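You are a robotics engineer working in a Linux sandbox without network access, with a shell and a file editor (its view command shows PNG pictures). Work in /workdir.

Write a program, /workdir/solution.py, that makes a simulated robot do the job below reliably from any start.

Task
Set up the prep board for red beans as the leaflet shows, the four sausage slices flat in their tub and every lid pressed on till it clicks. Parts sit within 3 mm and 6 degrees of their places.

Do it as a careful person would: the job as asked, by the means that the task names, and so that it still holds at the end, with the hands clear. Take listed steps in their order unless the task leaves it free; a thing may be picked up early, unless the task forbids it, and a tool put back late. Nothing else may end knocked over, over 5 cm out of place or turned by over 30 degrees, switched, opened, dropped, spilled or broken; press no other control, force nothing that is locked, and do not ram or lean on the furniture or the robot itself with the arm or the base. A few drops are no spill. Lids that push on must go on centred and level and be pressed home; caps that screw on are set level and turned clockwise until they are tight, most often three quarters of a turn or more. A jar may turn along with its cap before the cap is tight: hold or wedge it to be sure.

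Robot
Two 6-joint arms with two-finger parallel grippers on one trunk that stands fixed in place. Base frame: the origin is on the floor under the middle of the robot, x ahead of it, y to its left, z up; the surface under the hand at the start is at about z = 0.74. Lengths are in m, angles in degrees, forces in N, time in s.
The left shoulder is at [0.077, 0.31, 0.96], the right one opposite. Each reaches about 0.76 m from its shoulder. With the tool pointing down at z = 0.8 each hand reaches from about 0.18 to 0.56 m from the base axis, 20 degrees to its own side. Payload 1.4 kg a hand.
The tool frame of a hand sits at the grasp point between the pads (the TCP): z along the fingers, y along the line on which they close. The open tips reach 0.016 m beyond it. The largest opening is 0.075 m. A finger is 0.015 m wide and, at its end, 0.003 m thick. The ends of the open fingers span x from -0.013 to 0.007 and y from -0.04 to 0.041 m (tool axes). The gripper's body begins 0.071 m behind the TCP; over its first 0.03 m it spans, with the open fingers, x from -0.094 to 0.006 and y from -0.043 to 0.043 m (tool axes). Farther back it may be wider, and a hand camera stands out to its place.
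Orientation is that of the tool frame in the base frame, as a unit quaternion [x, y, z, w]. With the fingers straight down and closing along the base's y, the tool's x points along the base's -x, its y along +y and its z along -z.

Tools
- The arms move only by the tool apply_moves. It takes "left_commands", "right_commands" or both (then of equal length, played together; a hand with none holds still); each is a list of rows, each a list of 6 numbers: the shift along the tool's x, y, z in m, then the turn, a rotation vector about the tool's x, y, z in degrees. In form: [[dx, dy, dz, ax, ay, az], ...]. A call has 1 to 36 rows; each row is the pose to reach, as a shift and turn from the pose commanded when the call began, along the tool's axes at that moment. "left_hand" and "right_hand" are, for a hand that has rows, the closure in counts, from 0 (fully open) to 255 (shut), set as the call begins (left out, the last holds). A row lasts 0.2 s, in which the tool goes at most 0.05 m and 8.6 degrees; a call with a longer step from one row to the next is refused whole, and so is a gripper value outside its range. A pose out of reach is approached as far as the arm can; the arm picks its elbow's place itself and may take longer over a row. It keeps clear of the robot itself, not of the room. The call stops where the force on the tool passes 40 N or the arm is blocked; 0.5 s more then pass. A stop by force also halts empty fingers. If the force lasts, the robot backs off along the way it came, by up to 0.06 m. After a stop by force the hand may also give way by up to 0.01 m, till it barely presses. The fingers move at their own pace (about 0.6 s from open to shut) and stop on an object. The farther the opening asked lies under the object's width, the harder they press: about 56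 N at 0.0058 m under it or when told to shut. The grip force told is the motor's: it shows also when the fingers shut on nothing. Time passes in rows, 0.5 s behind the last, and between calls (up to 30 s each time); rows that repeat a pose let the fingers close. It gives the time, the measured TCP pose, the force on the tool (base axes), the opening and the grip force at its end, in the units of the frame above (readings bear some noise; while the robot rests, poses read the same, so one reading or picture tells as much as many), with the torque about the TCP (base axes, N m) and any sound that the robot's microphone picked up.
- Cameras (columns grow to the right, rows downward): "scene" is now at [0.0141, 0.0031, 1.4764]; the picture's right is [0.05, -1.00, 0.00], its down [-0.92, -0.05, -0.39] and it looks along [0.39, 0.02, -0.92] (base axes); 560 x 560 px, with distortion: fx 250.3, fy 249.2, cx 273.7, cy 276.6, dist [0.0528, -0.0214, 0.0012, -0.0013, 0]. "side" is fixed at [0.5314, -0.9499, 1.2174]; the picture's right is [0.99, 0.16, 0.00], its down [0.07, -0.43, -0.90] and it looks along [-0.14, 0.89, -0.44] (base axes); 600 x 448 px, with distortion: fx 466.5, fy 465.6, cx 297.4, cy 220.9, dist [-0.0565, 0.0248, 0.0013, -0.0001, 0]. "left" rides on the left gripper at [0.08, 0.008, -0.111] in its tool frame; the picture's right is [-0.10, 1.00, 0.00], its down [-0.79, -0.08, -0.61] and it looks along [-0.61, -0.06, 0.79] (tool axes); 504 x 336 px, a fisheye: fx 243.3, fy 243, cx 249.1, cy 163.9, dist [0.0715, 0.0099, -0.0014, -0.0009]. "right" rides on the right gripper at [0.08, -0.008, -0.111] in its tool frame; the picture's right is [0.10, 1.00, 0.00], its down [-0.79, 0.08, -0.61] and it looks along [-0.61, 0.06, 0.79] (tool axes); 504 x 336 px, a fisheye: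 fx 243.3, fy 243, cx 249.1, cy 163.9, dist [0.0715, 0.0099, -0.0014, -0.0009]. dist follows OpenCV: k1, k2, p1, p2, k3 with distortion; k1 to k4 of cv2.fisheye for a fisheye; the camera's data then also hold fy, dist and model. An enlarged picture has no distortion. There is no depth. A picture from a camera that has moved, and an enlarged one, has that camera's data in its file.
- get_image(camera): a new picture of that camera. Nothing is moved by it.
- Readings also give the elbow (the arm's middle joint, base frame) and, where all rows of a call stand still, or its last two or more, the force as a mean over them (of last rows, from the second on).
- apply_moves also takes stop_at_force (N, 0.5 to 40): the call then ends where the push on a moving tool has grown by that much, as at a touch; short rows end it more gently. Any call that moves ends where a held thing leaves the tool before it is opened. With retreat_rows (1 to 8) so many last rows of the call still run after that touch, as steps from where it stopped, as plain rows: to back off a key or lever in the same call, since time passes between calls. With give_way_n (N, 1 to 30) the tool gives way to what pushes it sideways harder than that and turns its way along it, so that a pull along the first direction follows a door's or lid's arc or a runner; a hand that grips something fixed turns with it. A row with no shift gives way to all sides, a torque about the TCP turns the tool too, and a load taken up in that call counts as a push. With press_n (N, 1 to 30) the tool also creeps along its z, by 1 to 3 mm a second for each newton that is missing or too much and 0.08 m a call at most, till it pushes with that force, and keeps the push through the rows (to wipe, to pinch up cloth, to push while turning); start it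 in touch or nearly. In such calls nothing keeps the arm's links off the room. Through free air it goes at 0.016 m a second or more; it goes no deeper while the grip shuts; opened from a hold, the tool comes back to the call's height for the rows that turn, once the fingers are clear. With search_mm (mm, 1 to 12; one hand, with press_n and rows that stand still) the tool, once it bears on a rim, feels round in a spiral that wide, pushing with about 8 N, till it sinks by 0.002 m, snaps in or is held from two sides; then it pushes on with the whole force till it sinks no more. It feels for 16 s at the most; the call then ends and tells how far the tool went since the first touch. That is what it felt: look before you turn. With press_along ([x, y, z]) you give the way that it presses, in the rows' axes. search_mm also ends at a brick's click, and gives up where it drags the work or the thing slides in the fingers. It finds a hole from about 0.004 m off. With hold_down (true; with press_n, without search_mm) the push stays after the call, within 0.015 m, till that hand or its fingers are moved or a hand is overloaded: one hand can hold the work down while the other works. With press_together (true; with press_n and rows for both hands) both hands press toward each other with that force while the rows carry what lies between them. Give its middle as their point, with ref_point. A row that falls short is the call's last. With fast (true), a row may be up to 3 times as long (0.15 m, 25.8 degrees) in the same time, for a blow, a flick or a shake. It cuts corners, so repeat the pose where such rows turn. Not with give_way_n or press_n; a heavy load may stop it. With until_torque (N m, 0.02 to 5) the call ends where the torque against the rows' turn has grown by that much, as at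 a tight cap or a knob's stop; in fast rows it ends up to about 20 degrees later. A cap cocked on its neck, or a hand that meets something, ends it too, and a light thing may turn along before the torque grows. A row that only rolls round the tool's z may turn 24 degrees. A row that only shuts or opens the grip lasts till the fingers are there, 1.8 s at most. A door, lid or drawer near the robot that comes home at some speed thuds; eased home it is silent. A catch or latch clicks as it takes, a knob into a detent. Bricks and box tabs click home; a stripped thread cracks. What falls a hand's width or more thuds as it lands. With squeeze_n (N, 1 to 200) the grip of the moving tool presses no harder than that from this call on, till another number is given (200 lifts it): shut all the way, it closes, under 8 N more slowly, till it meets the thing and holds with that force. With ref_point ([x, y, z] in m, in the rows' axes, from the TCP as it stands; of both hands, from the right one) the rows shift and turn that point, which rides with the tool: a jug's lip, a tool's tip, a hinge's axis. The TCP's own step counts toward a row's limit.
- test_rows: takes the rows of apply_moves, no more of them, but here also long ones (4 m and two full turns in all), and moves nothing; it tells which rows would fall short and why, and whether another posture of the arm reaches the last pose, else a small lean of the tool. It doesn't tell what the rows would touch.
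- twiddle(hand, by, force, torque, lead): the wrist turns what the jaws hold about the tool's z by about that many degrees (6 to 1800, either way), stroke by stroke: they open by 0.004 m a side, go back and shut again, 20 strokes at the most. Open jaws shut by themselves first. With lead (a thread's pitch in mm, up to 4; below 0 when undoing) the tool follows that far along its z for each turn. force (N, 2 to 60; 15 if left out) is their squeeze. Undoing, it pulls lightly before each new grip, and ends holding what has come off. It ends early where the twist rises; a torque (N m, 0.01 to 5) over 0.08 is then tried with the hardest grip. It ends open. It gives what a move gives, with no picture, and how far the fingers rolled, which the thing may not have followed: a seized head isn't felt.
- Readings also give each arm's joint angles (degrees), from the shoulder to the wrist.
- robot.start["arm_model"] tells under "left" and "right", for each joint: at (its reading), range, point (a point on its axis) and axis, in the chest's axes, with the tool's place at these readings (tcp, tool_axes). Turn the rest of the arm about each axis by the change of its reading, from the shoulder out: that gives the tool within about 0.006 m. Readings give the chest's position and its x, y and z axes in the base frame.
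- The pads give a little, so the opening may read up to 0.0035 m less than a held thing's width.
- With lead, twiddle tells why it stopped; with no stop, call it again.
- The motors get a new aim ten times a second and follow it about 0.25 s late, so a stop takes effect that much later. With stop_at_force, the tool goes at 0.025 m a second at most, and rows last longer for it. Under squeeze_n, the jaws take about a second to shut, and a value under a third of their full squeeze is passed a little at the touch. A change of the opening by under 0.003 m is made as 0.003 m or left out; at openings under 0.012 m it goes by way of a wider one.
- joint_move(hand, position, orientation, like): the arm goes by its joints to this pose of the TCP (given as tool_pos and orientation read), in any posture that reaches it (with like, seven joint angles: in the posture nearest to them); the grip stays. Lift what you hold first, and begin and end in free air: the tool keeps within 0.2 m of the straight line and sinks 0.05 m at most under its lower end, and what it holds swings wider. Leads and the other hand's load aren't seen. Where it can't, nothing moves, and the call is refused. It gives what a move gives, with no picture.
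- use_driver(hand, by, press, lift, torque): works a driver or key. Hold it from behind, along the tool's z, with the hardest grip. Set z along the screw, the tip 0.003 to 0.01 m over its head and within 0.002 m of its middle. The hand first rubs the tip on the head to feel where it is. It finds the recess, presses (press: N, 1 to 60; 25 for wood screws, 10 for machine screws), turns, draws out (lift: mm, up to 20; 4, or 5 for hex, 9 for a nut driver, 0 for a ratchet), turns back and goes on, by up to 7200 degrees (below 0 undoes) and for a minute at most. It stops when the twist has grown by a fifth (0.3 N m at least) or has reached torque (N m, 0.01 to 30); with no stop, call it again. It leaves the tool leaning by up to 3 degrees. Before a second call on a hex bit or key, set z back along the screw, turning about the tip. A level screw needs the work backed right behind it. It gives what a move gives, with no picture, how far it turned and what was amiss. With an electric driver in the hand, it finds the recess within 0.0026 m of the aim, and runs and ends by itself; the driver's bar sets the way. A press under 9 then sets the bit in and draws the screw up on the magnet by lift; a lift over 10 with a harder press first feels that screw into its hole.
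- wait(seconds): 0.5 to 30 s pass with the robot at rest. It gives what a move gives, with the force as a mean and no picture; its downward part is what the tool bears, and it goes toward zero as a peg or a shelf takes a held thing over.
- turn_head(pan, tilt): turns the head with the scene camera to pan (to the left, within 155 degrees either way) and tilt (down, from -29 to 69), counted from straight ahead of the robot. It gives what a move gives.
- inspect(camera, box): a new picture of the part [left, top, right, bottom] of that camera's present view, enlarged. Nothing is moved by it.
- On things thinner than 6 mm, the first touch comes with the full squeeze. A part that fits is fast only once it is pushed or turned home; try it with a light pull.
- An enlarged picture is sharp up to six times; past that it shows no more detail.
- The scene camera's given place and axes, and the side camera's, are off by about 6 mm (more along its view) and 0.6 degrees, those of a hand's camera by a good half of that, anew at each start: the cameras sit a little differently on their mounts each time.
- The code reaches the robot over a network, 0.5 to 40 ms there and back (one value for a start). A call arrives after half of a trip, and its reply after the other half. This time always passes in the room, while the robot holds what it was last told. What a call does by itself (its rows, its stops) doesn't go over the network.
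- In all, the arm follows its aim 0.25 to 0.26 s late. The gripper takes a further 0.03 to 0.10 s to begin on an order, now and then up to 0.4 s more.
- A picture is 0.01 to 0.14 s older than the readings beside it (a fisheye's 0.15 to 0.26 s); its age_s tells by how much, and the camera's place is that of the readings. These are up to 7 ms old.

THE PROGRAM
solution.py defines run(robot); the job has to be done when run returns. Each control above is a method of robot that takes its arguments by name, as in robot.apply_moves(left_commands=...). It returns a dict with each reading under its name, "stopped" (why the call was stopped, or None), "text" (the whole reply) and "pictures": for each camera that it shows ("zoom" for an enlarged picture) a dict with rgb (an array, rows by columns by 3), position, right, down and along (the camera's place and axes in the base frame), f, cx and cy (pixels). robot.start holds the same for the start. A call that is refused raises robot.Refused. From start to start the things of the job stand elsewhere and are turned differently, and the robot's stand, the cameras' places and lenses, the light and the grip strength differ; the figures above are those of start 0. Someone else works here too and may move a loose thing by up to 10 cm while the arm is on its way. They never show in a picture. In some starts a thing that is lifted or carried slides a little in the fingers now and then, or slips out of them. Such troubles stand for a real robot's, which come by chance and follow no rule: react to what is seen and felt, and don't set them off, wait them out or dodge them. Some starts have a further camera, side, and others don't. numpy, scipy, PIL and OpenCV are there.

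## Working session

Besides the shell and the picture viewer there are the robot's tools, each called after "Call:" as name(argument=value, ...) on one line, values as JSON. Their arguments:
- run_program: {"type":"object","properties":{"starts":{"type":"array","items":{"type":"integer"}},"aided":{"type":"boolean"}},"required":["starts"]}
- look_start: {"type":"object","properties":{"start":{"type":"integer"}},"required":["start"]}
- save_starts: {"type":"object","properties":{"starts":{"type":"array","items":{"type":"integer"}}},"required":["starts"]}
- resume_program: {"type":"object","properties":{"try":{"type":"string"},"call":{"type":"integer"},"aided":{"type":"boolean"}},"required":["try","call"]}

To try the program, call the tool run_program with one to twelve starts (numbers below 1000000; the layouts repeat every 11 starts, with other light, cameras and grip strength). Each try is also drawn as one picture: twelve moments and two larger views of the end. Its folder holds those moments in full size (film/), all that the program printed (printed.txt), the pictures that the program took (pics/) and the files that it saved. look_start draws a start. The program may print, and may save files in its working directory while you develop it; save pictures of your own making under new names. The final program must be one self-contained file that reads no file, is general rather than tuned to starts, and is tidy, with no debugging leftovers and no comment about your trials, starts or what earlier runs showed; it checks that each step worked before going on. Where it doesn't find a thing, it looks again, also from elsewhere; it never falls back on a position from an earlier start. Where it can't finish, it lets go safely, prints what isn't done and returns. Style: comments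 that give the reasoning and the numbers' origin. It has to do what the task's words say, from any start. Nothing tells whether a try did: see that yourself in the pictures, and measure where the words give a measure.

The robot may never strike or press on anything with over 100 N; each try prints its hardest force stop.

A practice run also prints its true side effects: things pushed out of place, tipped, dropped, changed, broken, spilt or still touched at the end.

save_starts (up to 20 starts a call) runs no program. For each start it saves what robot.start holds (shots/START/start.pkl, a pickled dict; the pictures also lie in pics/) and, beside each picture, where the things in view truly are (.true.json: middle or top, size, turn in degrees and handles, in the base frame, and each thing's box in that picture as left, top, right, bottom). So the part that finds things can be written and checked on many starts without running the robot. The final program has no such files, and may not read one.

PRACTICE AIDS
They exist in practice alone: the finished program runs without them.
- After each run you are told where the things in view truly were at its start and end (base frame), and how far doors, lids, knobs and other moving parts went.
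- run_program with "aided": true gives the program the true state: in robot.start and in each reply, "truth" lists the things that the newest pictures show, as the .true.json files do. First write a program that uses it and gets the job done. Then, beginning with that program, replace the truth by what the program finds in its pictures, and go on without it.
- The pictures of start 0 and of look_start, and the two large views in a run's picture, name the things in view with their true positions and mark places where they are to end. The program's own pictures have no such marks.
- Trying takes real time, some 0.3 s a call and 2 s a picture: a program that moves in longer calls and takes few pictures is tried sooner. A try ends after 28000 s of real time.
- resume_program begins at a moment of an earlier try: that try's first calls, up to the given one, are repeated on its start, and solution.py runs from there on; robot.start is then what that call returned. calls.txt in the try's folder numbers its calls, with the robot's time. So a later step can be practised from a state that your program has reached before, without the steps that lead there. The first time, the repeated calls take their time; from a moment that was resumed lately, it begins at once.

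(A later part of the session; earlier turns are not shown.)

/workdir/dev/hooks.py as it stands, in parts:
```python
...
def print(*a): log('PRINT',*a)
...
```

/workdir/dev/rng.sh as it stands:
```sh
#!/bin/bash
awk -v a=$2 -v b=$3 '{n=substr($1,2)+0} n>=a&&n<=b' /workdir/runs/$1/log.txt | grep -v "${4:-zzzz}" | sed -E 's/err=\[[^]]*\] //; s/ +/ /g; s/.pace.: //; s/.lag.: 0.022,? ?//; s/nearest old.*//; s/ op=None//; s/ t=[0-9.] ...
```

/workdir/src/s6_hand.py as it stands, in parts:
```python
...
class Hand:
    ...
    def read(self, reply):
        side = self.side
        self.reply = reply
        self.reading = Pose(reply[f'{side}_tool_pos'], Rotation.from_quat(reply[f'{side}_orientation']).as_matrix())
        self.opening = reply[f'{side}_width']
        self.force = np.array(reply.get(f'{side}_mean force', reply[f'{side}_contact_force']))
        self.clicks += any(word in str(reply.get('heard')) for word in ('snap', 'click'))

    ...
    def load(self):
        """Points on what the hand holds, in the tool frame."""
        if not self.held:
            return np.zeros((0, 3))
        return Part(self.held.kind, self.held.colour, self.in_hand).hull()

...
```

```bash
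cd /workdir; sed -n 1,260p src/s5_plan.py
```

```text
# ---------------------------------------------------------------------------
# Planning
# ---------------------------------------------------------------------------

def bearing(side, point):
    """The direction and the distance of a point from the arm's upright axis."""
    offset = point - arm_base(side)
    return math.atan2(offset[1], offset[0]), math.hypot(offset[0], offset[1])


def sweep(side, start, end, step=0.035):
    """Poses on the way from start to end, swinging round the arm's axis. The hand
    turns about the vertical only, save for the change of its tilt, so what it holds stays upright."""
    ends = []
    for pose in (start, end):
        azimuth, distance = bearing(side, pose.p)
        heading = math.atan2(-pose.R[0, 1], pose.R[1, 1])
        ends.append((np.array([azimuth, distance, pose.p[2], wrap(heading - azimuth)]),
                     Pose(R=rot_z(-heading) @ pose.R)))
    (a, tilt_a), (b, tilt_b) = ends
    change = b - a
    length = math.hypot(change[0] * max(a[1], b[1]), norm(change[1:3]))
    turn = math.hypot(change[0] + change[3], norm(tilt_a.step_to(tilt_b)))
    count = max(1, math.ceil(length / step), math.ceil(turn / (6.5 * DEG)))
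    poses = []
    for share in np.arange(1, count + 1) / count:
        azimuth, distance, z, heading = a + share * change
        point = arm_base(side) * (1, 1, 0) + rot_z(azimuth) @ (distance, 0, z)
        poses.append(Pose(point, rot_z(azimuth + heading) @ tilt_a.toward(tilt_b, share).R))
    return poses


def joint_sweep(side, start, end):
    """Poses on the way from start to end with all joints turning evenly, which never leaves their ranges."""
    a, b = solve_arm(side, start), solve_arm(side, end)
    count = max(1, math.ceil(np.abs(b - a).max() / (4 * DEG)))
    return [arm_frames(side, a + (b - a) * (i + 1) / count)[-1] for i in range(count)]


def parked(side):
    """Hand raised to about the head's height, where it hides nothing of the table."""
    return Pose((0.42, 0.3 * SIDES[side], 1.31), tool_axes(0, 80 * DEG))


def finger_points():
    """Points on the edges of a finger whose inner face lies at y = 0."""
    front = [(0.007, z) for z in (0.016, 0.01, 0.003, -0.004, -0.011, -0.018, -0.025, -0.034, -0.045, -0.057, -0.07)]
    back = [(0.001, 0.016), (-0.0045, 0.016), (-0.01, 0.01), (-0.015, 0.004), (-0.023, -0.003), (-0.032, -0.01),
            (-0.041, -0.017), (-0.05, -0.024), (-0.065, -0.029), (-0.08, -0.034), (-0.097, -0.04)]
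    middle = [(-0.005, 0.0), (-0.01, -0.012), (-0.015, -0.028), (-0.03, -0.04), (-0.055, -0.05)]
    x, z = np.array(front + back + middle).T
    thickness = np.interp(-z, (-0.016, 0.0105, 0.024, 0.043), (0.0027, 0.0072, 0.013, 0.021))
    return np.r_[np.c_[x, 0 * x, z], np.c_[x, thickness, z]]


def body_balls(side):
    """Balls (x, y, z, radius) in the tool frame that cover the gripper's body, the
    wrist's motor, and the camera, whose housing measures 28 x 20 x 24 mm, with its stalk."""
    mount = camera_mount(side)
    balls = [(x, y, -0.086, 0.018) for x in np.linspace(-0.082, -0.008, 4) for y in np.linspace(-0.042, 0.042, 4)]
    balls += [(-0.044, 0, -0.125, 0.045), (-0.11, 0, -0.17, 0.045)]
    balls += [(*mount.world(point), 0.0)
              for point in itertools.product((-0.014, 0, 0.014), (-0.01, 0.01), (0, -0.012, -0.024))]
    balls += [(*point, 0.006) for point in line(mount.world([0, 0.003, -0.024]), (-0.02, 0, -0.17), 6, 0.1)]
    return np.array(balls)


FINGER_POINTS = finger_points()
BODY_BALLS = {side: body_balls(side) for side in SIDES}
LINK_RADIUS = 0.045


def box_distance(points, low, high):
    beyond = np.maximum(low - points, points - high)
    return norm(np.maximum(beyond, 0)) + np.minimum(beyond.max(-1), 0)


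class Room:
    """The obstacles as they stand, without some of the parts, and with others also at their goals."""

    def __init__(self, scene, without=(), coming=()):
        self.scene = scene
        self.parts = [part for part in scene.parts if part not in without and part is not scene.plate]
        self.parts += [Part(part.kind, part.colour, Pose(scene.goal(part))) for part in coming]
        self.middles = np.array([part.middle for part in self.parts]).reshape(-1, 3)
        self.axes = np.array([part.pose.R[:, 2] for part in self.parts]).reshape(-1, 3)
        self.sizes = np.array([(part.radius, part.height / 2) for part in self.parts]).reshape(-1, 2)

    def to_parts(self, points):
        offsets = points[:, None] - self.middles
        along = np.einsum('npk,pk->np', offsets, self.axes)
        out = np.sqrt(np.maximum(np.einsum('npk,npk->np', offsets, offsets) - along ** 2, 0)) - self.sizes[:, 0]
        up = np.abs(along) - self.sizes[:, 1]
        return np.where((out > 0) & (up > 0), np.hypot(out, up), np.maximum(out, up))

    def to_things(self, points):
        """Each point's distance from the nearest obstacle, the table and the plate aside."""
        scene = self.scene
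        gaps = [self.to_parts(points).min(1, initial=1.0),
                box_distance(scene.board.pose.local(points), np.r_[-Board.HALF, -0.1], np.r_[Board.HALF, 0]),
                # The wall and the leaflet are known from the head only, so they get a wider berth.
                scene.wall - 0.012 - points[:, 1],
                # The platform that the arms stand on.
                box_distance(points, np.array([-1, -0.46, 0]), np.array([0.175, 0.46, 0.895]))]
        if scene.leaflet:
            gaps.append(box_distance(scene.leaflet.sheet.local(points), np.array([0, -Leaflet.HALF_WIDTH, -0.05]),
                                     np.array([0.1, Leaflet.HALF_WIDTH, Leaflet.LENGTH])) - 0.005)
        return np.min(gaps, 0)

    def table_room(self, spots):
        """How much bare table there is round each of these spots on it."""
        gap, plate = self.to_things(spots + 0.007 * UP), self.scene.plate
        return gap if plate.pose is None else np.minimum(gap, norm(spots - plate.pose.p) - plate.radius)

    def above_ground(self, points):
        """Each point's height over the table, or over the plate, which is a shallow dish."""
        height, plate = points[:, 2] - TABLE_Z, self.scene.plate
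        if plate.pose is None:
            return height
        out = norm((points - plate.pose.p)[:, :2]) - plate.radius
        return height - np.interp(out, (-0.022, -0.002, 0.003, 0.006), (PLATE_FLOOR, plate.height, plate.height, 0))

    def clearance(self, side, tool, q, opening, load=None):
        """The least room round the arm at this pose, the fingers' over the ground aside."""
        half = FINGER_POINTS + (0, opening / 2, 0)
        fingers = tool.world(np.r_[half, half * (1, -1, 1)] if load is None else np.r_[half, half * (1, -1, 1), load])
        frames = arm_frames(side, q)
        links = np.r_[line(frames[2].p, frames[3].p, 5, 0), [frames[4].p]]
        balls = np.r_[tool.world(BODY_BALLS[side][:, :3]), links]
        radii = np.r_[BODY_BALLS[side][:, 3], [LINK_RADIUS] * len(links)]
        gaps = self.to_things(np.r_[fingers, balls])
        if self.above_ground(fingers).min() < 0:
            return -1.0
        # Only the fingers are seen beside what they might touch, so all else needs 2 mm more.
        return min(gaps[:len(fingers)].min(), (gaps[len(fingers):] - radii).min() - 0.002,
                   (self.above_ground(balls) - radii).min() + 0.001)


# How far under a part's top the fingertips take it. A slice's lower half stays
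# free to go into its tub, which is too narrow for the fingers.
GRASP_DEPTH = {'tub': 0.02, 'jar': 0.02, 'lid': 0.01, 'slice': 0.0075}
# How much wider than a part the fingers are to take it, and to let go of it in its place.
TAKING, LEAVING = 0.018, 0.009
TILTS = np.array([0, 10, -12, 18, 24, 29, 34, 38, 42, 46, 49, 52, 55, 58, 61, 64, 67]) * DEG
HEADINGS = np.arange(36) * 10 * DEG
# Which heading it comes to if the one of the row is turned by that of the column.
TURNED = np.add.outer(np.arange(36), np.arange(36)) % 36
# Whatever travels keeps over this height, which clears a lidded tub on the board by 2 cm.
CRUISE_Z = TABLE_Z + 0.092


class Hold:
    """A way to hold an upright part: the hand's tilt, and how far the tips pass the part's axis."""

    axis = UP

    def __init__(self, part, tilt, bite, depth=None):
        self.part, self.tilt, self.bite, self.width = part, tilt, bite, 2 * part.radius
        self.depth = GRASP_DEPTH[part.kind] if depth is None else depth
        # Falling short of the axis is a last resort, for things at the very end of the reach.
        self.cost = (tilt / (45 * DEG)) ** 2 + 150 * max(0.0, 0.003 * math.sin(tilt) - bite)

    def tool(self, spot, heading):
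        """The tool's pose when the part stands on a spot."""
        axes = tool_axes(heading, self.tilt)
        # The lowest point of the fingertips: their middle when upright, else a corner.
        tip = (0.0014 + 0.0056 * np.clip(self.tilt / (20 * DEG), -1, 1), 0, TIP)
        at = spot + rot_z(heading) @ (self.bite, 0, self.part.height - self.depth)
        return Pose(at - axes @ tip, axes)

    def grasp(self, heading):
        """The tool's pose for taking the part where it is."""
        return self.tool(self.part.pose.p, heading)


class Clasp:
    """A way to hold a part that has fallen: the hand's tilt, where the part's axis points
    at heading zero, and how far along that axis the fingertips pass it."""

    bite = 0.0
    PASS = 0.007

    def __init__(self, part, tilt, axis, along):
        self.part, self.tilt, self.axis, self.along = part, tilt, axis, along
        self.endwise = abs(axis[1]) > 0.7
        self.width = part.height if self.endwise else 2 * part.radius
        self.depth = max(part.rise, part.radius) + self.PASS
        self.cost = (tilt / (60 * DEG)) ** 2

    def on(self, pose, heading):
        axes = tool_axes(heading, self.tilt)
        return Pose(pose.world(UP * self.along) - axes @ (0, 0, TIP - self.PASS), axes)

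    def tool(self, spot, heading):
        return self.on(self.part.posed(spot, rot_z(heading) @ swing(UP, self.axis)), heading)

    @property
    def headings(self):
        """Unless the part stands on its head, its axis leaves no choice."""
        return HEADINGS if self.axis[2] < -0.97 else [direction(self.part.pose.R[:, 2]) - direction(self.axis)]

    def grasp(self, heading):
        return self.on(self.part.pose, min(self.headings, key=lambda other: abs(wrap(other - heading))))

    def leaning(self, lean):
        """The same hold after the hand has tipped the part to this lean."""
        now = math.atan2(self.axis[0], self.axis[2])
        then = math.copysign(lean, now)
        return Clasp(self.part, self.tilt + now - then, rot_y(then) @ UP, self.along)


def holds(part):
    found = []
    for tilt in TILTS:
        bites = [0.003 * math.sin(tilt)] + ([-0.002, -0.005] if tilt > 40 * DEG else [])
        found += [Hold(part, tilt, bite) for bite in bites]
    return found


def stance_cost(hand, tool, foot, room, opening):
    """What speaks against working on a part at foot from this tool pose; infinite if it can't be done."""
    q = hand.calibration.reaching(tool)
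    raised = None if q is None else hand.calibration.reaching(tool.shifted(UP * (CRUISE_Z + 0.004 - foot[2])))
    if raised is None:
        return math.inf
    gap = room.clearance(hand.side, tool, q, opening)
    if gap < 0.002:
        return math.inf
    # The fine corrections need some range left in each joint, above all in the elbow.
    low, high = hand.calibration.ranges()
    spare = np.minimum(q - low, high - np.maximum(q, raised)) / (np.array([8, 8, 26, 12, 10, 10]) * DEG)
    cramped = np.maximum(1 - spare, 0) ** 2 @ (0.8, 0.8, 2.0, 0.8, 0.8, 0.8)
    eye = tool.world(camera_mount(hand.side).p)
    blind = room.to_parts(line(eye, foot, 12, 0.1)).min(initial=1.0) < 0.003
    return 0.004 / gap + cramped + 0.08 * (q[4] ** 2 + q[5] ** 2) + 0.6 * blind


class Stance:
    """A hand with a hold for a part on some spot: what each heading costs, and the one to take."""

    def __init__(self, hand, hold, spot, room, play=TAKING, headings=HEADINGS):
        self.hand, self.hold, self.spot = hand, hold, spot
        self.opening = min(FULL_OPENING, hold.width + play)
        azimuth, distance = bearing(hand.side, spot)
        self.costs = np.full(len(headings), math.inf)
        # No heading reaches farther than this.
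        if distance + hold.bite < 0.56 + 0.22 * abs(math.sin(hold.tilt)):
            for i in np.flatnonzero(np.abs(wrap(np.array(headings) - azimuth)) < 125 * DEG):
                self.costs[i] = stance_cost(hand, hold.tool(spot, headings[i]), spot, room, self.opening)
        self.costs += hold.cost + hold.part.mishaps[hand.side, hold.tilt]
        self.heading = headings[self.costs.argmin()]
        self.for_good = False

    @property
    def cost(self):
        return self.costs.min()

    def blame(self):
        """It has led to trouble, so others are preferred from now on."""
        self.hold.part.mishaps[self.hand.side, self.hold.tilt] += 1
```

```bash
cd /workdir; cat dev/lib.py | head -60; grep -n "FILL_IN" runs/040_start68/log.txt; dev/rng.sh 040_start68 186 197
```

```text
import glob,pickle,json,sys,time
for _f in sorted(glob.glob('/workdir/src/s*.py')): exec(compile(open(_f).read(),_f,'exec'))
np.set_printoptions(precision=4,suppress=True,linewidth=200)
NAMES={'celery tub':('tub','yellow'),'pepper tub':('tub','green'),'onion tub':('tub','white'),'sausage tub':('tub','red'),'cajun seasoning jar':('jar','orange'),'black pepper jar':('jar','black'),'bouillon jar':('jar','yellow'),'thyme jar':('jar','brown'),'thick sausage slice':('slice','meat')}
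def truth_things(s):
    T={}
    for f in glob.glob(f'/workdir/shots/{s}/pics/*.true.json'):
        for t in json.load(open(f))['things']: T[(t['name'],tuple(t['centre']))]=t
    out=[]
    for t in T.values():
        c=np.array(t['centre'])
        if t['name']=='prep board': out.insert(0,Board(Pose(c+[0,0,.011],rot_z(t['yaw']*DEG))))
        elif t['name'] in NAMES: out.append(Part(*NAMES[t['name']],Pose(c-[0,0,t['size'][2]/2])))
    return out
def draw(view,things,others=None,scale=2,reach=2.0):
    im=cv2.resize((view.rgb*(0.6+0.4*view.usable[...,None])).astype(np.uint8),None,fx=scale,fy=scale,interpolation=cv2.INTER_CUBIC)[...,::-1].copy()
    tr=Trace(view,things,others or things); f,c,v=tr.measure(reach)
    for u,ff,cc,vv in zip(tr.pixels,f,c,v):
        if vv: cv2.circle(im,tuple((((u+.5)*scale-.5)*8).astype(int)),8,(255,255,0) if cc>.2 and abs(ff)<1.2 else (255,0,255),-1,shift=3)
    return im
def grid(ims,cols,name):
    h=max(i.shape[0] for i in ims); w=max(i.shape[1] for i in ims); o=np.zeros((h*((len(ims)-1)//cols+1),w*cols,3),np.uint8)
    for k,i in enumerate(ims): o[k//cols*h:k//cols*h+i.shape[0],k%cols*w:k%cols*w+i.shape[1]]=i
    cv2.imwrite(f'/workdir/pics/{name}.png',o)
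def views(d):
    out=[]
    with open(f'/workdir/runs/{d}/views.pkl','rb') as f:
        while True:
            try: out.append(pickle.load(f))
            except EOFError: return out
def restore(st,fit=True):
    """hand, view, scene of a logged hand view"""
    sc=Scene()
    for p,s in zip(sc.all_parts,st['parts']):
        if s is not None: p.pose=Pose(s[0],s[1]); p.doubt=s[2]
    sc.board=Board(Pose(*st['board'][:2])); sc.leaflet=st['leaflet'] and Leaflet(Pose(*st['leaflet'])); sc.wall=st['wall']
    h=Hand.__new__(Hand); h.side=st['side']; h.calibration=c=Calibration(h.side); c.state,c.doubt=st['cal'][0].copy(),st['cal'][1].copy(); c.last_view=Pose(*st['cal'][2:])
    h.reading=Pose(*st['reading']); h.mount=Pose(*st['mount']); h.mount_doubt=st['mount_doubt']; h.opening=st['opening']; h.suspected=None
    h.held=None if st['held'] is None else sc.all_parts[st['held']]; h.in_hand=st['in_hand'] and Pose(*st['in_hand'])
    L=st['lens']; v=View(dict(rgb=cv2.imdecode(st['png'],1),f=L['focal'][0],fy=L['focal'][1],cx=L['centre'][0],cy=L['centre'][1],model=L['model'],dist=L['dist'],position=[0,0,0],right=[1,0,0],down=[0,1,0],along=[0,0,1]))
    f=None
    if fit:
        f=h.place_view(v,sc,st['point'],8)
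        if h.held: h.see_held(v,sc)
    return h,v,sc,f
def load(f):
    d=json.load(open(f[:-4]+'.json')); d['rgb']=cv2.imread(f)[...,::-1].copy(); return d
TNAME={v:k for k,v in NAMES.items()}
def true_entry(st,part):
    c=[t for t in st['truth'] if t['name']==TNAME.get((part.kind,part.colour))]
    return min(c,key=lambda t:norm(np.array(t['centre'])-part.middle)) if c else None
def head(run,n):
    st=pickle.load(open(f'/workdir/runs/{run}/head{n:04d}.pkl','rb'))
    sc=Scene()
    for p,s in zip(sc.all_parts,st['parts']):
        if s is not None: p.pose=Pose(s[0],s[1]); p.doubt=s[2]
    sc.placed=[sc.all_parts[i] for i in st['placed']]; sc.clicked=[p for p in sc.placed if p.kind=='lid']
    sc.board=Board(Pose(*st['board'][:2])); sc.leaflet=st['leaflet'] and Leaflet(Pose(*st['leaflet'])); sc.wall=st['wall']
    v=View(dict(rgb=cv2.imdecode(st['png'],1),f=st['focal'][0],cx=st['centre'][0],cy=st['centre'][1],position=[0,0,0],right=[1,0,0],down=[0,1,0],along=[0,0,1]),Pose(*st['pose']))
    v.usable=cv2.imdecode(st['usable'],0).astype(np.float32)
220:[175] FILL_IN sausage slice Hold right tilt 10 bite 1 rel -24 at [ 0.313  -0.0577  0.808 ] r=0.350 cost 0.3
250:[196] FILL_IN sausage slice Hold right tilt 0 bite 0 rel -24 at [ 0.3121 -0.0584  0.808 ] r=0.349 cost 0.3
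280:[217] FILL_IN sausage slice Hold right tilt 38 bite 2 rel 6 at [ 0.3107 -0.0595  0.808 ] r=0.347 cost 1.7
308:[237] FILL_IN sausage slice Hold right tilt 24 bite 1 rel 6 at [ 0.3102 -0.0602  0.808 ] r=0.347 cost 0.9
[186] r send n=1 {0.003, } z=0.8296 F=[-0.5, -0.5, 0.4] w=0.0357 g=4.7 
[187] TRUE new place thick sausage slice [0.313, -0.061, 0.758] tilt 0 
[187] r send n=0 {r4} op=0.0466 z=0.8287 F=[-1.2, -0.7, 0.3] w=0.0468 g=0.1 
[187] TAKE sausage slice Hold right tilt 0 bite 0 rel 41 at [ 0.3043 -0.3042 0.74 ] r=0.244 cost 0.1
[188] r send n=5 {0.035, r0} z=0.8468 F=[0.2, 0.2, -1.0] w=0.0468 g=0.1 
[189] r send n=9 {0.035, r5} op=0.0556 z=0.8463 F=[1.6, 0.4, -0.3] w=0.0558 g=0.1 
[190] view (0.89, 380) corr [-1.0, 1.4, 1.7, -0.2, -0.2, 0.1] {'sausage slice': 0.96}
[190] target sausage slice | est-true [0.1, -1.3, -0.0] tilt 0
[191] r send n=1 {0.01, r3} z=0.7799 F=[-0.2, -0.0, 0.8] w=0.0558 g=0.1 
[192] view (0.92, 110) corr [-0.2, 0.0, -0.6, 0.1, -0.1, 0.0] {'sausage slice': 0.93}
[192] target sausage slice | est-true [0.3, -0.4, -0.0] tilt 0
[193] r send n=1 {0.01, } z=0.7723 F=[-0.5, 0.1, 0.5] w=0.0558 g=0.1 
[194] r send n=1 {0.005, F8} z=0.7605 F=[-0.2, 0.2, 0.8] w=0.0558 g=0.0 
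[195] r send n=0 {r7, 'squeeze_n': 2} op=0 z=0.7599 F=[-0.3, 0.0, -0.0] w=0.0369 g=1.7 
[196] r send n=0 z=0.7599 F=[0.2, 0.0, 0.3] w=0.0369 g=2.1 
[196] FILL_IN sausage slice Hold right tilt 0 bite 0 rel -24 at [ 0.3121 -0.0584 0.808 ] r=0.349 cost 0.3
[197] TRUE new place thick sausage slice [0.304, -0.31, 0.836] tilt 0 
[197] r send n=5 {0.035, r0} z=0.8498 F=[-0.8, 0.1, -1.8] w=0.0369 g=2.6 
```

```bash
cd /workdir/dev; cat > g1.py <<'E'
import glob,pickle,re,os,numpy as np
def views(d):
    out=[]
    with open(f'{d}/views.pkl','rb') as f:
        while True:
            try:
                s=pickle.load(f); out.append((s['n'],s['truth']))
            except EOFError: return out
rows=[]
for d in sorted(glob.glob('/workdir/runs/0[234]*')):
    if not os.path.exists(d+'/views.pkl') or not os.path.exists(d+'/log.txt'): continue
    L=open(d+'/log.txt').read()
    fills=re.findall(r'\[(\d+)\] FILL_IN sausage slice Hold (\w+) tilt (-?\d+) bite (-?\d+) rel (-?\d+)',L)
    if len(fills)<4: continue
    V=views(d); last={}
    for n,T in V:
        tub=[t for t in T if t['name']=='sausage tub']
        if not tub or abs(tub[0]['centre'][2]-.778)>.002: continue
        c=np.array(tub[0]['centre'])
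        for t in T:
            if t['name']=='thick sausage slice':
                e=np.array(t['centre'])-c
                if np.hypot(*e[:2])<.01 and t['centre'][2]<.8:
                    k=int(round((t['centre'][2]-.758)/.0125)); last.setdefault(k,[]).append((n,np.round(e[:2]*1e3).astype(int).tolist(),t.get('tilt')))
    if last:
        print(os.path.basename(d),[f[2] for f in fills],{k:(v[0][1],v[-1][1]) if v[0][1]!=v[-1][1] else v[0][1] for k,v in sorted(last.items())})
        for k,v in last.items(): rows.append((k,np.hypot(*v[-1][1])))
rows=np.array(rows)
for k in range(4):
    r=rows[rows[:,0]==k,1]; print(k,len(r),r.mean().round(2),np.sort(r).round(1)[-8:])
E
python g1.py
```

```text
035_start51 ['18', '0', '0', '0'] {0: ([1, 2], [0, 2]), 1: [0, -1], 2: ([1, 0], [1, 1]), 3: ([0, 0], [0, 1])}
035_start52 ['18', '0', '0', '10'] {0: ([-1, -1], [0, 0]), 1: [0, 0], 2: ([-1, -1], [0, -1]), 3: ([1, 0], [2, 1])}
035_start53 ['10', '55', '10', '10'] {0: ([1, 0], [1, -1]), 1: ([3, -1], [2, -2]), 2: ([1, 0], [1, -1]), 3: ([0, 1], [0, 0])}
037_start55 ['29', '42', '29', '29'] {0: [2, 0], 1: [3, 1], 2: [2, 1], 3: [0, 1]}
037_start56 ['38', '38', '38', '38', '42'] {0: ([-1, 2], [-2, 2]), 1: [2, 1], 2: ([2, 1], [1, 1]), 3: ([-1, 0], [-2, 0])}
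037_start57 ['0', '0', '38', '42', '34', '24', '10'] {0: [-1, -1], 1: ([0, 1], [1, 1]), 2: ([-1, 0], [-1, 1])}
037_start58 ['46', '38', '34', '42', '29', '34', '38'] {0: ([0, 1], [0, 2]), 1: [1, -2], 2: ([-1, -2], [-1, -1]), 3: [0, 0]}
038_start60 ['10', '24', '10', '10'] {0: ([1, 0], [0, 0]), 1: [0, 0], 2: [0, 0], 3: ([2, -2], [1, -2])}
038_start61 ['18', '18', '-12', '29'] {0: ([1, 0], [0, 1]), 1: ([-1, 1], [-2, 1]), 2: ([-1, 0], [-2, 0]), 3: ([0, 0], [-1, 0])}
038_start62 ['18', '0', '0', '0', '10'] {0: [2, 0], 1: ([0, -1], [-1, -1]), 2: [-1, 1], 3: ([1, 0], [1, 1])}
038_start63 ['18', '0', '46', '10'] {0: [0, 0], 1: ([0, -1], [0, 0]), 2: ([-1, 0], [-1, 1]), 3: ([0, 0], [0, 1])}
038_start64 ['10', '10', '10', '55'] {0: ([0, -1], [0, 0]), 1: ([-1, 0], [-1, 1]), 2: ([2, 4], [2, 5]), 3: ([2, -2], [1, -1])}
038_start65 ['29', '29', '29', '29'] {0: [-1, 0], 1: [-1, 1], 2: ([0, -1], [0, -2]), 3: [-2, -1]}
039_start63 ['18', '0', '0', '10'] {0: [0, -1], 1: [0, -2], 2: ([-1, -1], [-1, 0]), 3: [-1, 1]}
039_start66 ['29', '29', '42', '29'] {0: [0, 0], 1: [0, -2], 2: ([1, 0], [2, 0]), 3: ([-1, 0], [0, 0])}
039_start67 ['38', '42', '42', '38'] {0: ([0, 1], [0, 0]), 1: [-1, 1], 2: ([0, 0], [0, -1]), 3: [1, 1]}
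040_start68 ['10', '0', '38', '24'] {0: [-1, 0], 1: [1, -1], 2: [0, 0], 3: [0, -2]}
040_start69 ['38', '38', '46', '38'] {0: ([0, 1], [1, 1]), 1: ([0, -1], [1, -1]), 2: ([1, 1], [2, 0]), 3: ([0, -1], [1, -2])}
040_start70 ['38', '34', '38', '38'] {0: [1, -1], 1: ([1, -2], [1, -1]), 2: [-1, -1], 3: ([-1, 0], [-1, 1])}
040_start71 ['10', '24', '42', '10'] {0: [0, 1], 1: [0, -3], 2: [1, 0], 3: [0, 1]}
040_start72 ['18', '24', '-12', '18'] {0: ([-1, 1], [-1, 0]), 1: ([1, 1], [0, 1]), 2: [0, 2], 3: ([-2, 0], [-2, -1])}
040_start73 ['18', '0', '0', '0'] {0: ([0, -2], [-1, -2]), 1: [-3, -1], 2: ([-1, -1], [-1, -2]), 3: [0, -1]}
040_start74 ['18', '46', '0', '10'] {0: [0, 0], 1: ([1, 1], [2, 2]), 2: ([0, -1], [1, -1]), 3: ([1, -1], [1, 0])}
040_start75 ['55', '10', '10', '10'] {0: [-2, 3], 1: [0, -1], 2: [-3, 0], 3: [1, 1]}
040_start76 ['29', '29', '29', '29'] {0: ([-1, 1], [-1, 0]), 1: [1, 1], 2: ([0, 0], [1, 0]), 3: ([-1, 0], [-1, -1])}
040_start77 ['29', '29', '29', '42'] {0: ([0, -1], [-2, -1]), 1: ([-4, 1], [-5, 1]), 2: ([-1, 1], [-2, 1]), 3: ([0, 0], [-1, 0])}
040_start78 ['38', '42', '42', '38'] {0: ([1, -1], [2, -1]), 1: ([1, 1], [1, 2]), 2: ([-1, 1], [0, 2]), 3: ([1, 0], [2, 1])}
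042_start9917 ['18', '24', '-12', '18'] {0: ([-1, -1], [-1, 0]), 1: ([-1, 0], [-2, 0]), 2: ([0, 0], [-1, 1]), 3: ([-1, -1], [-2, 0])}
045_start83 ['18', '24', '29', '18', '-12'] {0: [-1, 0], 1: [-1, 0], 2: ([2, 0], [1, 0]), 3: ([1, 0], [0, 0])}
045_start90 ['10', '0', '38', '24'] {0: ([-1, -1], [0, 0]), 1: [-1, 0], 2: ([0, 0], [1, 1]), 3: [-1, 0]}
0 30 1.19 [2.  2.  2.  2.2 2.2 2.2 2.8 3.6]
1 30 1.76 [2.2 2.2 2.8 2.8 3.  3.2 3.2 5.1]
2 30 1.62 [2.  2.  2.  2.2 2.2 2.2 3.  5.4]
3 29 1.32 [2.  2.  2.2 2.2 2.2 2.2 2.2 2.2]
```

```bash
cd /workdir; sed -n 260,556p src/s5_plan.py
```

```text
        self.hold.part.mishaps[self.hand.side, self.hold.tilt] += 1

    def facing(self, heading):
        stance = copy.copy(self)
        stance.heading = heading
        return stance

    def tool(self, spot):
        return self.hold.tool(spot, self.heading)


def by_cost(options):
    return sorted((option for option in options if option.cost < math.inf), key=lambda option: option.cost)


def stances(hands, part, spot, room, play=TAKING):
    return by_cost(Stance(hand, hold, spot, room, play) for hand in hands for hold in holds(part))


class Move:
    """Picking a part up and setting it down, with the headings that make its whole way cheapest.

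    rest is what remains of that way, by how many headings this move turns the part."""

    def __init__(self, pick, put, rest):
        costs = pick.costs[:, None] + put.costs[TURNED]
        first, turn = np.unravel_index((costs + rest).argmin(), costs.shape)
        self.pick, self.put = pick.facing(HEADINGS[first]), put.facing(HEADINGS[TURNED[first, turn]])
        # The same as rest, for the move before this one.
        self.remaining = (costs.min(0) + rest[TURNED]).min(1)
        self.cost = self.remaining[0]


ANY_TURN = np.zeros(36)


def free_spots(room, part):
    """Places on the table, short of the next bench, with a finger's room all round the part."""
    spots = table_grid(0.02, TABLE_Z, (0.26, 0.62), (-0.42, 0.5)).reshape(-1, 3)
    return spots[room.table_room(spots) > part.radius + 0.022]


def spread_out(spots, gap):
    """The spots in their order, but for those within gap of an earlier one."""
    while len(spots):
        yield spots[0]
        spots = spots[norm(spots - spots[0]) > gap]


def plan_stopover(picks, onward, room, part, rest=ANY_TURN, away_from=None):
    """The best move to a spot from which one of the onward stances can go on with the part, or None."""
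    def strain(options, spots):
        # How far a hand reaches with ease grows with its tilt.
        return np.min([np.abs(norm((spots - arm_base(s.hand.side))[:, :2]) - 0.42 - 0.22 * math.sin(s.hold.tilt))
                       + 0.03 * (s.cost - options[0].cost) for s in options], 0)

    moves = []
    spots = free_spots(room, part)
    if away_from is not None:
        spots = spots[norm(spots - away_from) > 0.13]
    order = np.argsort(np.maximum(strain(picks, spots), strain(onward, spots)))
    for tried, spot in enumerate(spread_out(spots[order], 0.029)):
        if tried >= (12 if moves else 60):
            break
        then = np.min([Move(Stance(s.hand, s.hold, spot, room), s, rest).remaining for s in onward], 0)
        if then.min() < (moves[0].cost if moves else math.inf):
            moves = by_cost(moves + [Move(pick, Stance(pick.hand, pick.hold, spot, room), then) for pick in picks])
    return moves[0] if moves else None


def shortlist(options):
    """For each hand its best stance and two with ever more tilt, which reach farther."""
    chosen = []
    for option in options:
        same = [other.hold.tilt for other in chosen if other.hand is option.hand]
        if len(same) < 3 and all(option.hold.tilt > tilt + 9 * DEG for tilt in same):
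            chosen.append(option)
    return chosen


def shows_label_end(middle):
    """For each heading, whether the camera has an end of a label in view whose middle points this way."""
    # The camera is on the side away from the heading, and shows 35 degrees to either side well.
    return np.abs(np.abs(wrap(HEADINGS + math.pi - middle)) - LABEL_ARC / 2 * DEG) < 35 * DEG


def plan_move(hands, scene, part, turn=None):
    """The next move of a part toward its goal, where it may have to arrive turned by some angle.

    It leads to the goal or to a stopover; if there is no way, it is None."""
    room = Room(scene, [part])
    picks = stances(hands, part, part.pose.p, room)
    puts = stances(hands, part, scene.goal(part), Room(scene, [part, scene.host(part)]), LEAVING)
    rest = ANY_TURN
    for put in puts:
        # A steep hand sees and presses better, so the last stance counts double.
        put.costs, put.for_good = 2 * put.costs, True
        if turn is not None:
            # The exact heading will lie somewhere between this one and the next.
            put.costs = ndimage.maximum_filter1d(put.costs, 3, mode='wrap')
            put.costs += 0.6 * ~shows_label_end(scene.board.front)
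            rest = np.where(np.arange(36) == round(turn / HEADINGS[1]) % 36, 0, math.inf)
    puts = by_cost(puts)
    if not picks or not puts:
        return None
    moves = by_cost(Move(pick, put, rest) for pick in picks for put in puts
                    if pick.hand is put.hand and (pick.hold.tilt, pick.hold.bite) == (put.hold.tilt, put.hold.bite))
    # Every further grasp is a risk of its own.
    detour = 1.0
    if not moves or moves[0].cost > picks[0].cost + puts[0].cost + 2 * detour:
        stopover = plan_stopover(shortlist(picks), shortlist(puts), room, part, rest)
        if stopover and (not moves or stopover.cost + detour < moves[0].cost):
            return stopover
    if moves:
        return moves[0]
    return plan_fetch(picks, room, part) if picks[0].hold.tilt > 20 * DEG else None


def plan_fetch(picks, room, part, away_from=None):
    """A move that brings the part to where a steep hand can take it, or None."""
    if not picks:
        return None
    steep = copy.copy(picks[0])
    steep.hold, steep.costs = Hold(part, 10 * DEG, 0.0), ANY_TURN
    return plan_stopover(shortlist(picks), [steep], room, part, away_from=away_from)


def plan_rescue(hands, scene, coming):
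    """A move that fetches a loose part before the coming one shuts it in at its goal, or None."""
    for part in scene.loose:
        if part is coming or part.fallen or norm(part.pose.p - scene.goal(coming)) > 0.24:
            continue
        now, then = (stances(hands, part, part.pose.p, room)
                     for room in (Room(scene, [part]), Room(scene, [part, coming], [coming])))
        if now and (not then or then[0].cost > now[0].cost + 1):
            move = plan_fetch(now, Room(scene, [part], scene.tubs + scene.lids), part)
            if move:
                return move
    return None


def plan_clearing(hands, scene, part):
    """A move that sets aside a loose neighbour which keeps the hands from the part, or None."""
    for other in sorted(scene.loose, key=lambda other: norm(other.pose.p - part.pose.p))[1:4]:
        room = Room(scene, [part, other])
        if not other.fallen and (clasps(hands, part, room) if part.fallen else stances(hands, part, part.pose.p, room)):
            room = Room(scene, [other])
            move = plan_fetch(stances(hands, other, other.pose.p, room), room, other, part.pose.p)
            if move:
                return move
    return None


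def clasps(hands, part, room):
    """The stances for taking a fallen part: across its round, or end to end if it lies."""
    lean, height = min(part.pose.lean, 179 * DEG), part.height
    # It is held near the end that is to be uppermost, so that the slanted hand keeps off the table.
    inset = min(0.015, height / 4)
    grips = [(rot_y(sign * lean) @ UP, height - inset if lean < 110 * DEG else inset) for sign in (1, -1)]
    if abs(lean - 90 * DEG) < 10 * DEG:
        grips += [(rot_x(sign * 90 * DEG) @ UP, height / 2) for sign in (1, -1)]
    options = [Clasp(part, tilt * DEG, axis, along) for axis, along in grips for tilt in range(-55, 70, 5)]
    return by_cost(Stance(hand, hold, part.spot, room, headings=hold.headings) for hand in hands for hold in options)


Step = collections.namedtuple('Step', 'cost pick put')


def plan_righting(hands, scene, part, at_once=False):
    """A move that stands a fallen part up, or else lays it where that can be done next, or None.

    The hand tips it about the line on which the fingers close."""
    room = Room(scene, [part])
    picks = clasps(hands, part, room)
    spots = free_spots(room, part)
    spots = spots[np.argsort(norm(spots - part.spot))]

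    def puts(hand, hold):
        """Stances on two spots, as near to the part as may be, at each of some distances from the arm."""
        distances = norm((spots - arm_base(hand.side))[:, :2])
        for distance in np.arange(0.27, 0.6, 0.06) if abs(hold.tilt) < 70 * DEG else ():
            for spot in itertools.islice(spread_out(spots[np.abs(distances - distance) < 0.015], 0.1), 2):
                yield Stance(hand, hold, spot, room)

    def standing_up(pick):
        # Let go at up to half the lean at which it would topple, it drops onto its foot.
        most = math.atan2(2 * part.radius, part.height) / 2
        for share in () if pick.hold.endwise else (0, 0.5, 1):
            for put in puts(pick.hand, pick.hold.leaning(share * most)):
                yield Step(pick.cost + put.cost + 0.7 * share, pick, put)

    def laying_down(pick):
        for put in puts(pick.hand, pick.hold if pick.hold.endwise else pick.hold.leaning(90 * DEG)):
            # The hand can tip it up best at 0.28 m if its top points away from the arm, else at 0.48 m.
            azimuth, distance = bearing(pick.hand.side, put.spot)
            away = np.cos(HEADINGS + direction(put.hold.axis) - azimuth)
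            put.costs += ((distance - 0.38 + 0.1 * away) / 0.06) ** 2
            yield Step(pick.cost + put.cost, pick, put.facing(HEADINGS[put.costs.argmin()]))

    steps = by_cost(step for pick in picks for step in standing_up(pick))
    if not steps and not at_once:
        steps, now, tried = by_cost(step for pick in picks for step in laying_down(pick)), part.pose, []
        for step in steps:
            laid = part.posed(step.put.spot, rot_z(step.put.heading) @ swing(UP, step.put.hold.axis))
            if len(tried) < 8 and all(norm(laid.p - other.p) > 0.03 for other in tried):
                tried.append(laid)
                part.pose = laid
                onward, part.pose = plan_righting(hands, scene, part, True), now
                if onward:
                    return step
    return steps[0] if steps else None


class Drag:
    """Drawing a flat part nearer with the shut fingertips on its top. The hand lies on its
    side for this: with its camera off the table it can tilt more, and so reaches farther."""

    def __init__(self, hand, axes, pull):
        self.hand, self.axes, self.pull = hand, axes, pull

    def tool(self, foot, height):
        # A little short of the middle, so that the part trails straight.
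        return Pose(foot + UP * height + unit(self.pull) * 0.005 - self.axes @ (0, 0, TIP), self.axes)


def plan_drag(hands, scene, part, beyond):
    """The best way to draw a flat part toward the nearer arm if it is beyond this distance, or None."""
    hand = min(hands, key=lambda h: bearing(h.side, part.pose.p)[1])
    azimuth, distance = bearing(hand.side, part.pose.p)
    room, best = Room(scene, [part]), (math.inf, None)
    if part.kind not in ('lid', 'slice') or distance < beyond:
        return None
    for veer in np.arange(-45, 46, 15) * DEG:
        # 0.65 m is within easy reach.
        lengths = np.arange(0.005, max(distance - 0.65, 0.03) / math.cos(veer), 0.005)
        way = part.pose.p - lengths[:, None] * rot_z(azimuth + veer)[:, 0]
        free = np.cumprod(room.table_room(way) > part.radius + 0.008).sum()
        if free < 3:
            continue
        for tilt, roll, turn in itertools.product((60, 55, 50), (90, -90), (0, 15, -15)):
            axes = tool_axes(azimuth + turn * DEG, tilt * DEG) @ rot_z(roll * DEG)
            drag = Drag(hand, axes, way[free - 1] - part.pose.p)
            cost = max(stance_cost(hand, drag.tool(foot, part.height), foot, room, 0.0)
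                       for foot in line(part.pose.p, way[free - 1], 4, 0))
            cost += abs(veer) + 30 * max(0.0, bearing(hand.side, way[free - 1])[1] - 0.66)
            best = min(best, (cost, drag), key=lambda pair: pair[0])
    return best[1]


def plan_look(hands, scene, part, liking):
    """A stance from which an empty hand has a close, slanting view of a part, or None.

    liking tells for each heading by how much it is preferred."""
    room, others, options = Room(scene), Room(scene, [part]), []
    for hand, tilt in itertools.product(hands, (5, 20, 35, 50)):
        stance = Stance(hand, Hold(part, tilt * DEG, -0.06, -0.03), part.spot, room, FULL_OPENING)
        stance.costs -= liking
        for i in np.flatnonzero(stance.costs < math.inf):
            eye = stance.hold.tool(part.spot, HEADINGS[i]).world(camera_mount(hand.side).p)
            sight = line(eye, part.spot + UP * part.rise / 2, 25, 0)
            stance.costs[i] += 2 * (others.to_parts(sight).min(initial=1.0) < 0.008)
        options.append(stance.facing(HEADINGS[stance.costs.argmin()]))
    return next(iter(by_cost(options)), None)


def cruising(side, tool, load):
    """The pose, raised till the hand and its load pass over everything on the table."""
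    balls = BODY_BALLS[side]
    points = np.r_[FINGER_POINTS + (0, 0.04, 0), FINGER_POINTS * (1, -1, 1) - (0, 0.04, 0), load]
    lowest = min(tool.world(points)[:, 2].min(), (tool.world(balls[:, :3])[:, 2] - balls[:, 3]).min())
    return tool.shifted(UP * max(0.0, CRUISE_Z - lowest))


def plan_route(hand, goal, room):
    """Poses from where the hand is to above goal: up, then across, if need be drawn in on the way."""
    side, load = hand.side, hand.load
    # In following a part that has turned in its fingers, the hand may have got to where it can't rise straight.
    start, end = hand.calibration.within_reach(cruising(side, hand.pose, load)), cruising(side, goal, load)
    direct = sweep(side, start, end)
    middle = direct[len(direct) // 2]
    azimuth, distance = bearing(side, middle.p)
    heading = math.atan2(-middle.R[0, 1], middle.R[1, 1])
    vias = [[]] + [[Pose(middle.p + rot_z(azimuth) @ (radius - distance, 0, rise), rot_z(turn) @ middle.R)]
                   for rise in (0, 0.05) for radius in (distance - 0.04, distance - 0.1, 0.42, 0.5)
                   for turn in (0, wrap(azimuth - heading))]
    # An empty hand may tilt as it likes.
    for via, way in itertools.product(vias, (sweep,) if hand.held else (sweep, joint_sweep)):
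        stops = [start] + via + [end]
        poses = [cruising(side, pose, load) for a, b in zip(stops, stops[1:]) for pose in way(side, a, b)]
        joints = [hand.calibration.reaching(pose, JOINT_SPARE) for pose in poses]
        if all(q is not None for q in joints):
            gaps = [room.clearance(side, pose, q, FULL_OPENING, load) for pose, q in zip(poses, joints)]
            if min(gaps) >= min(0.008, gaps[0], gaps[-1]):
                return [start] + poses
    return None
```

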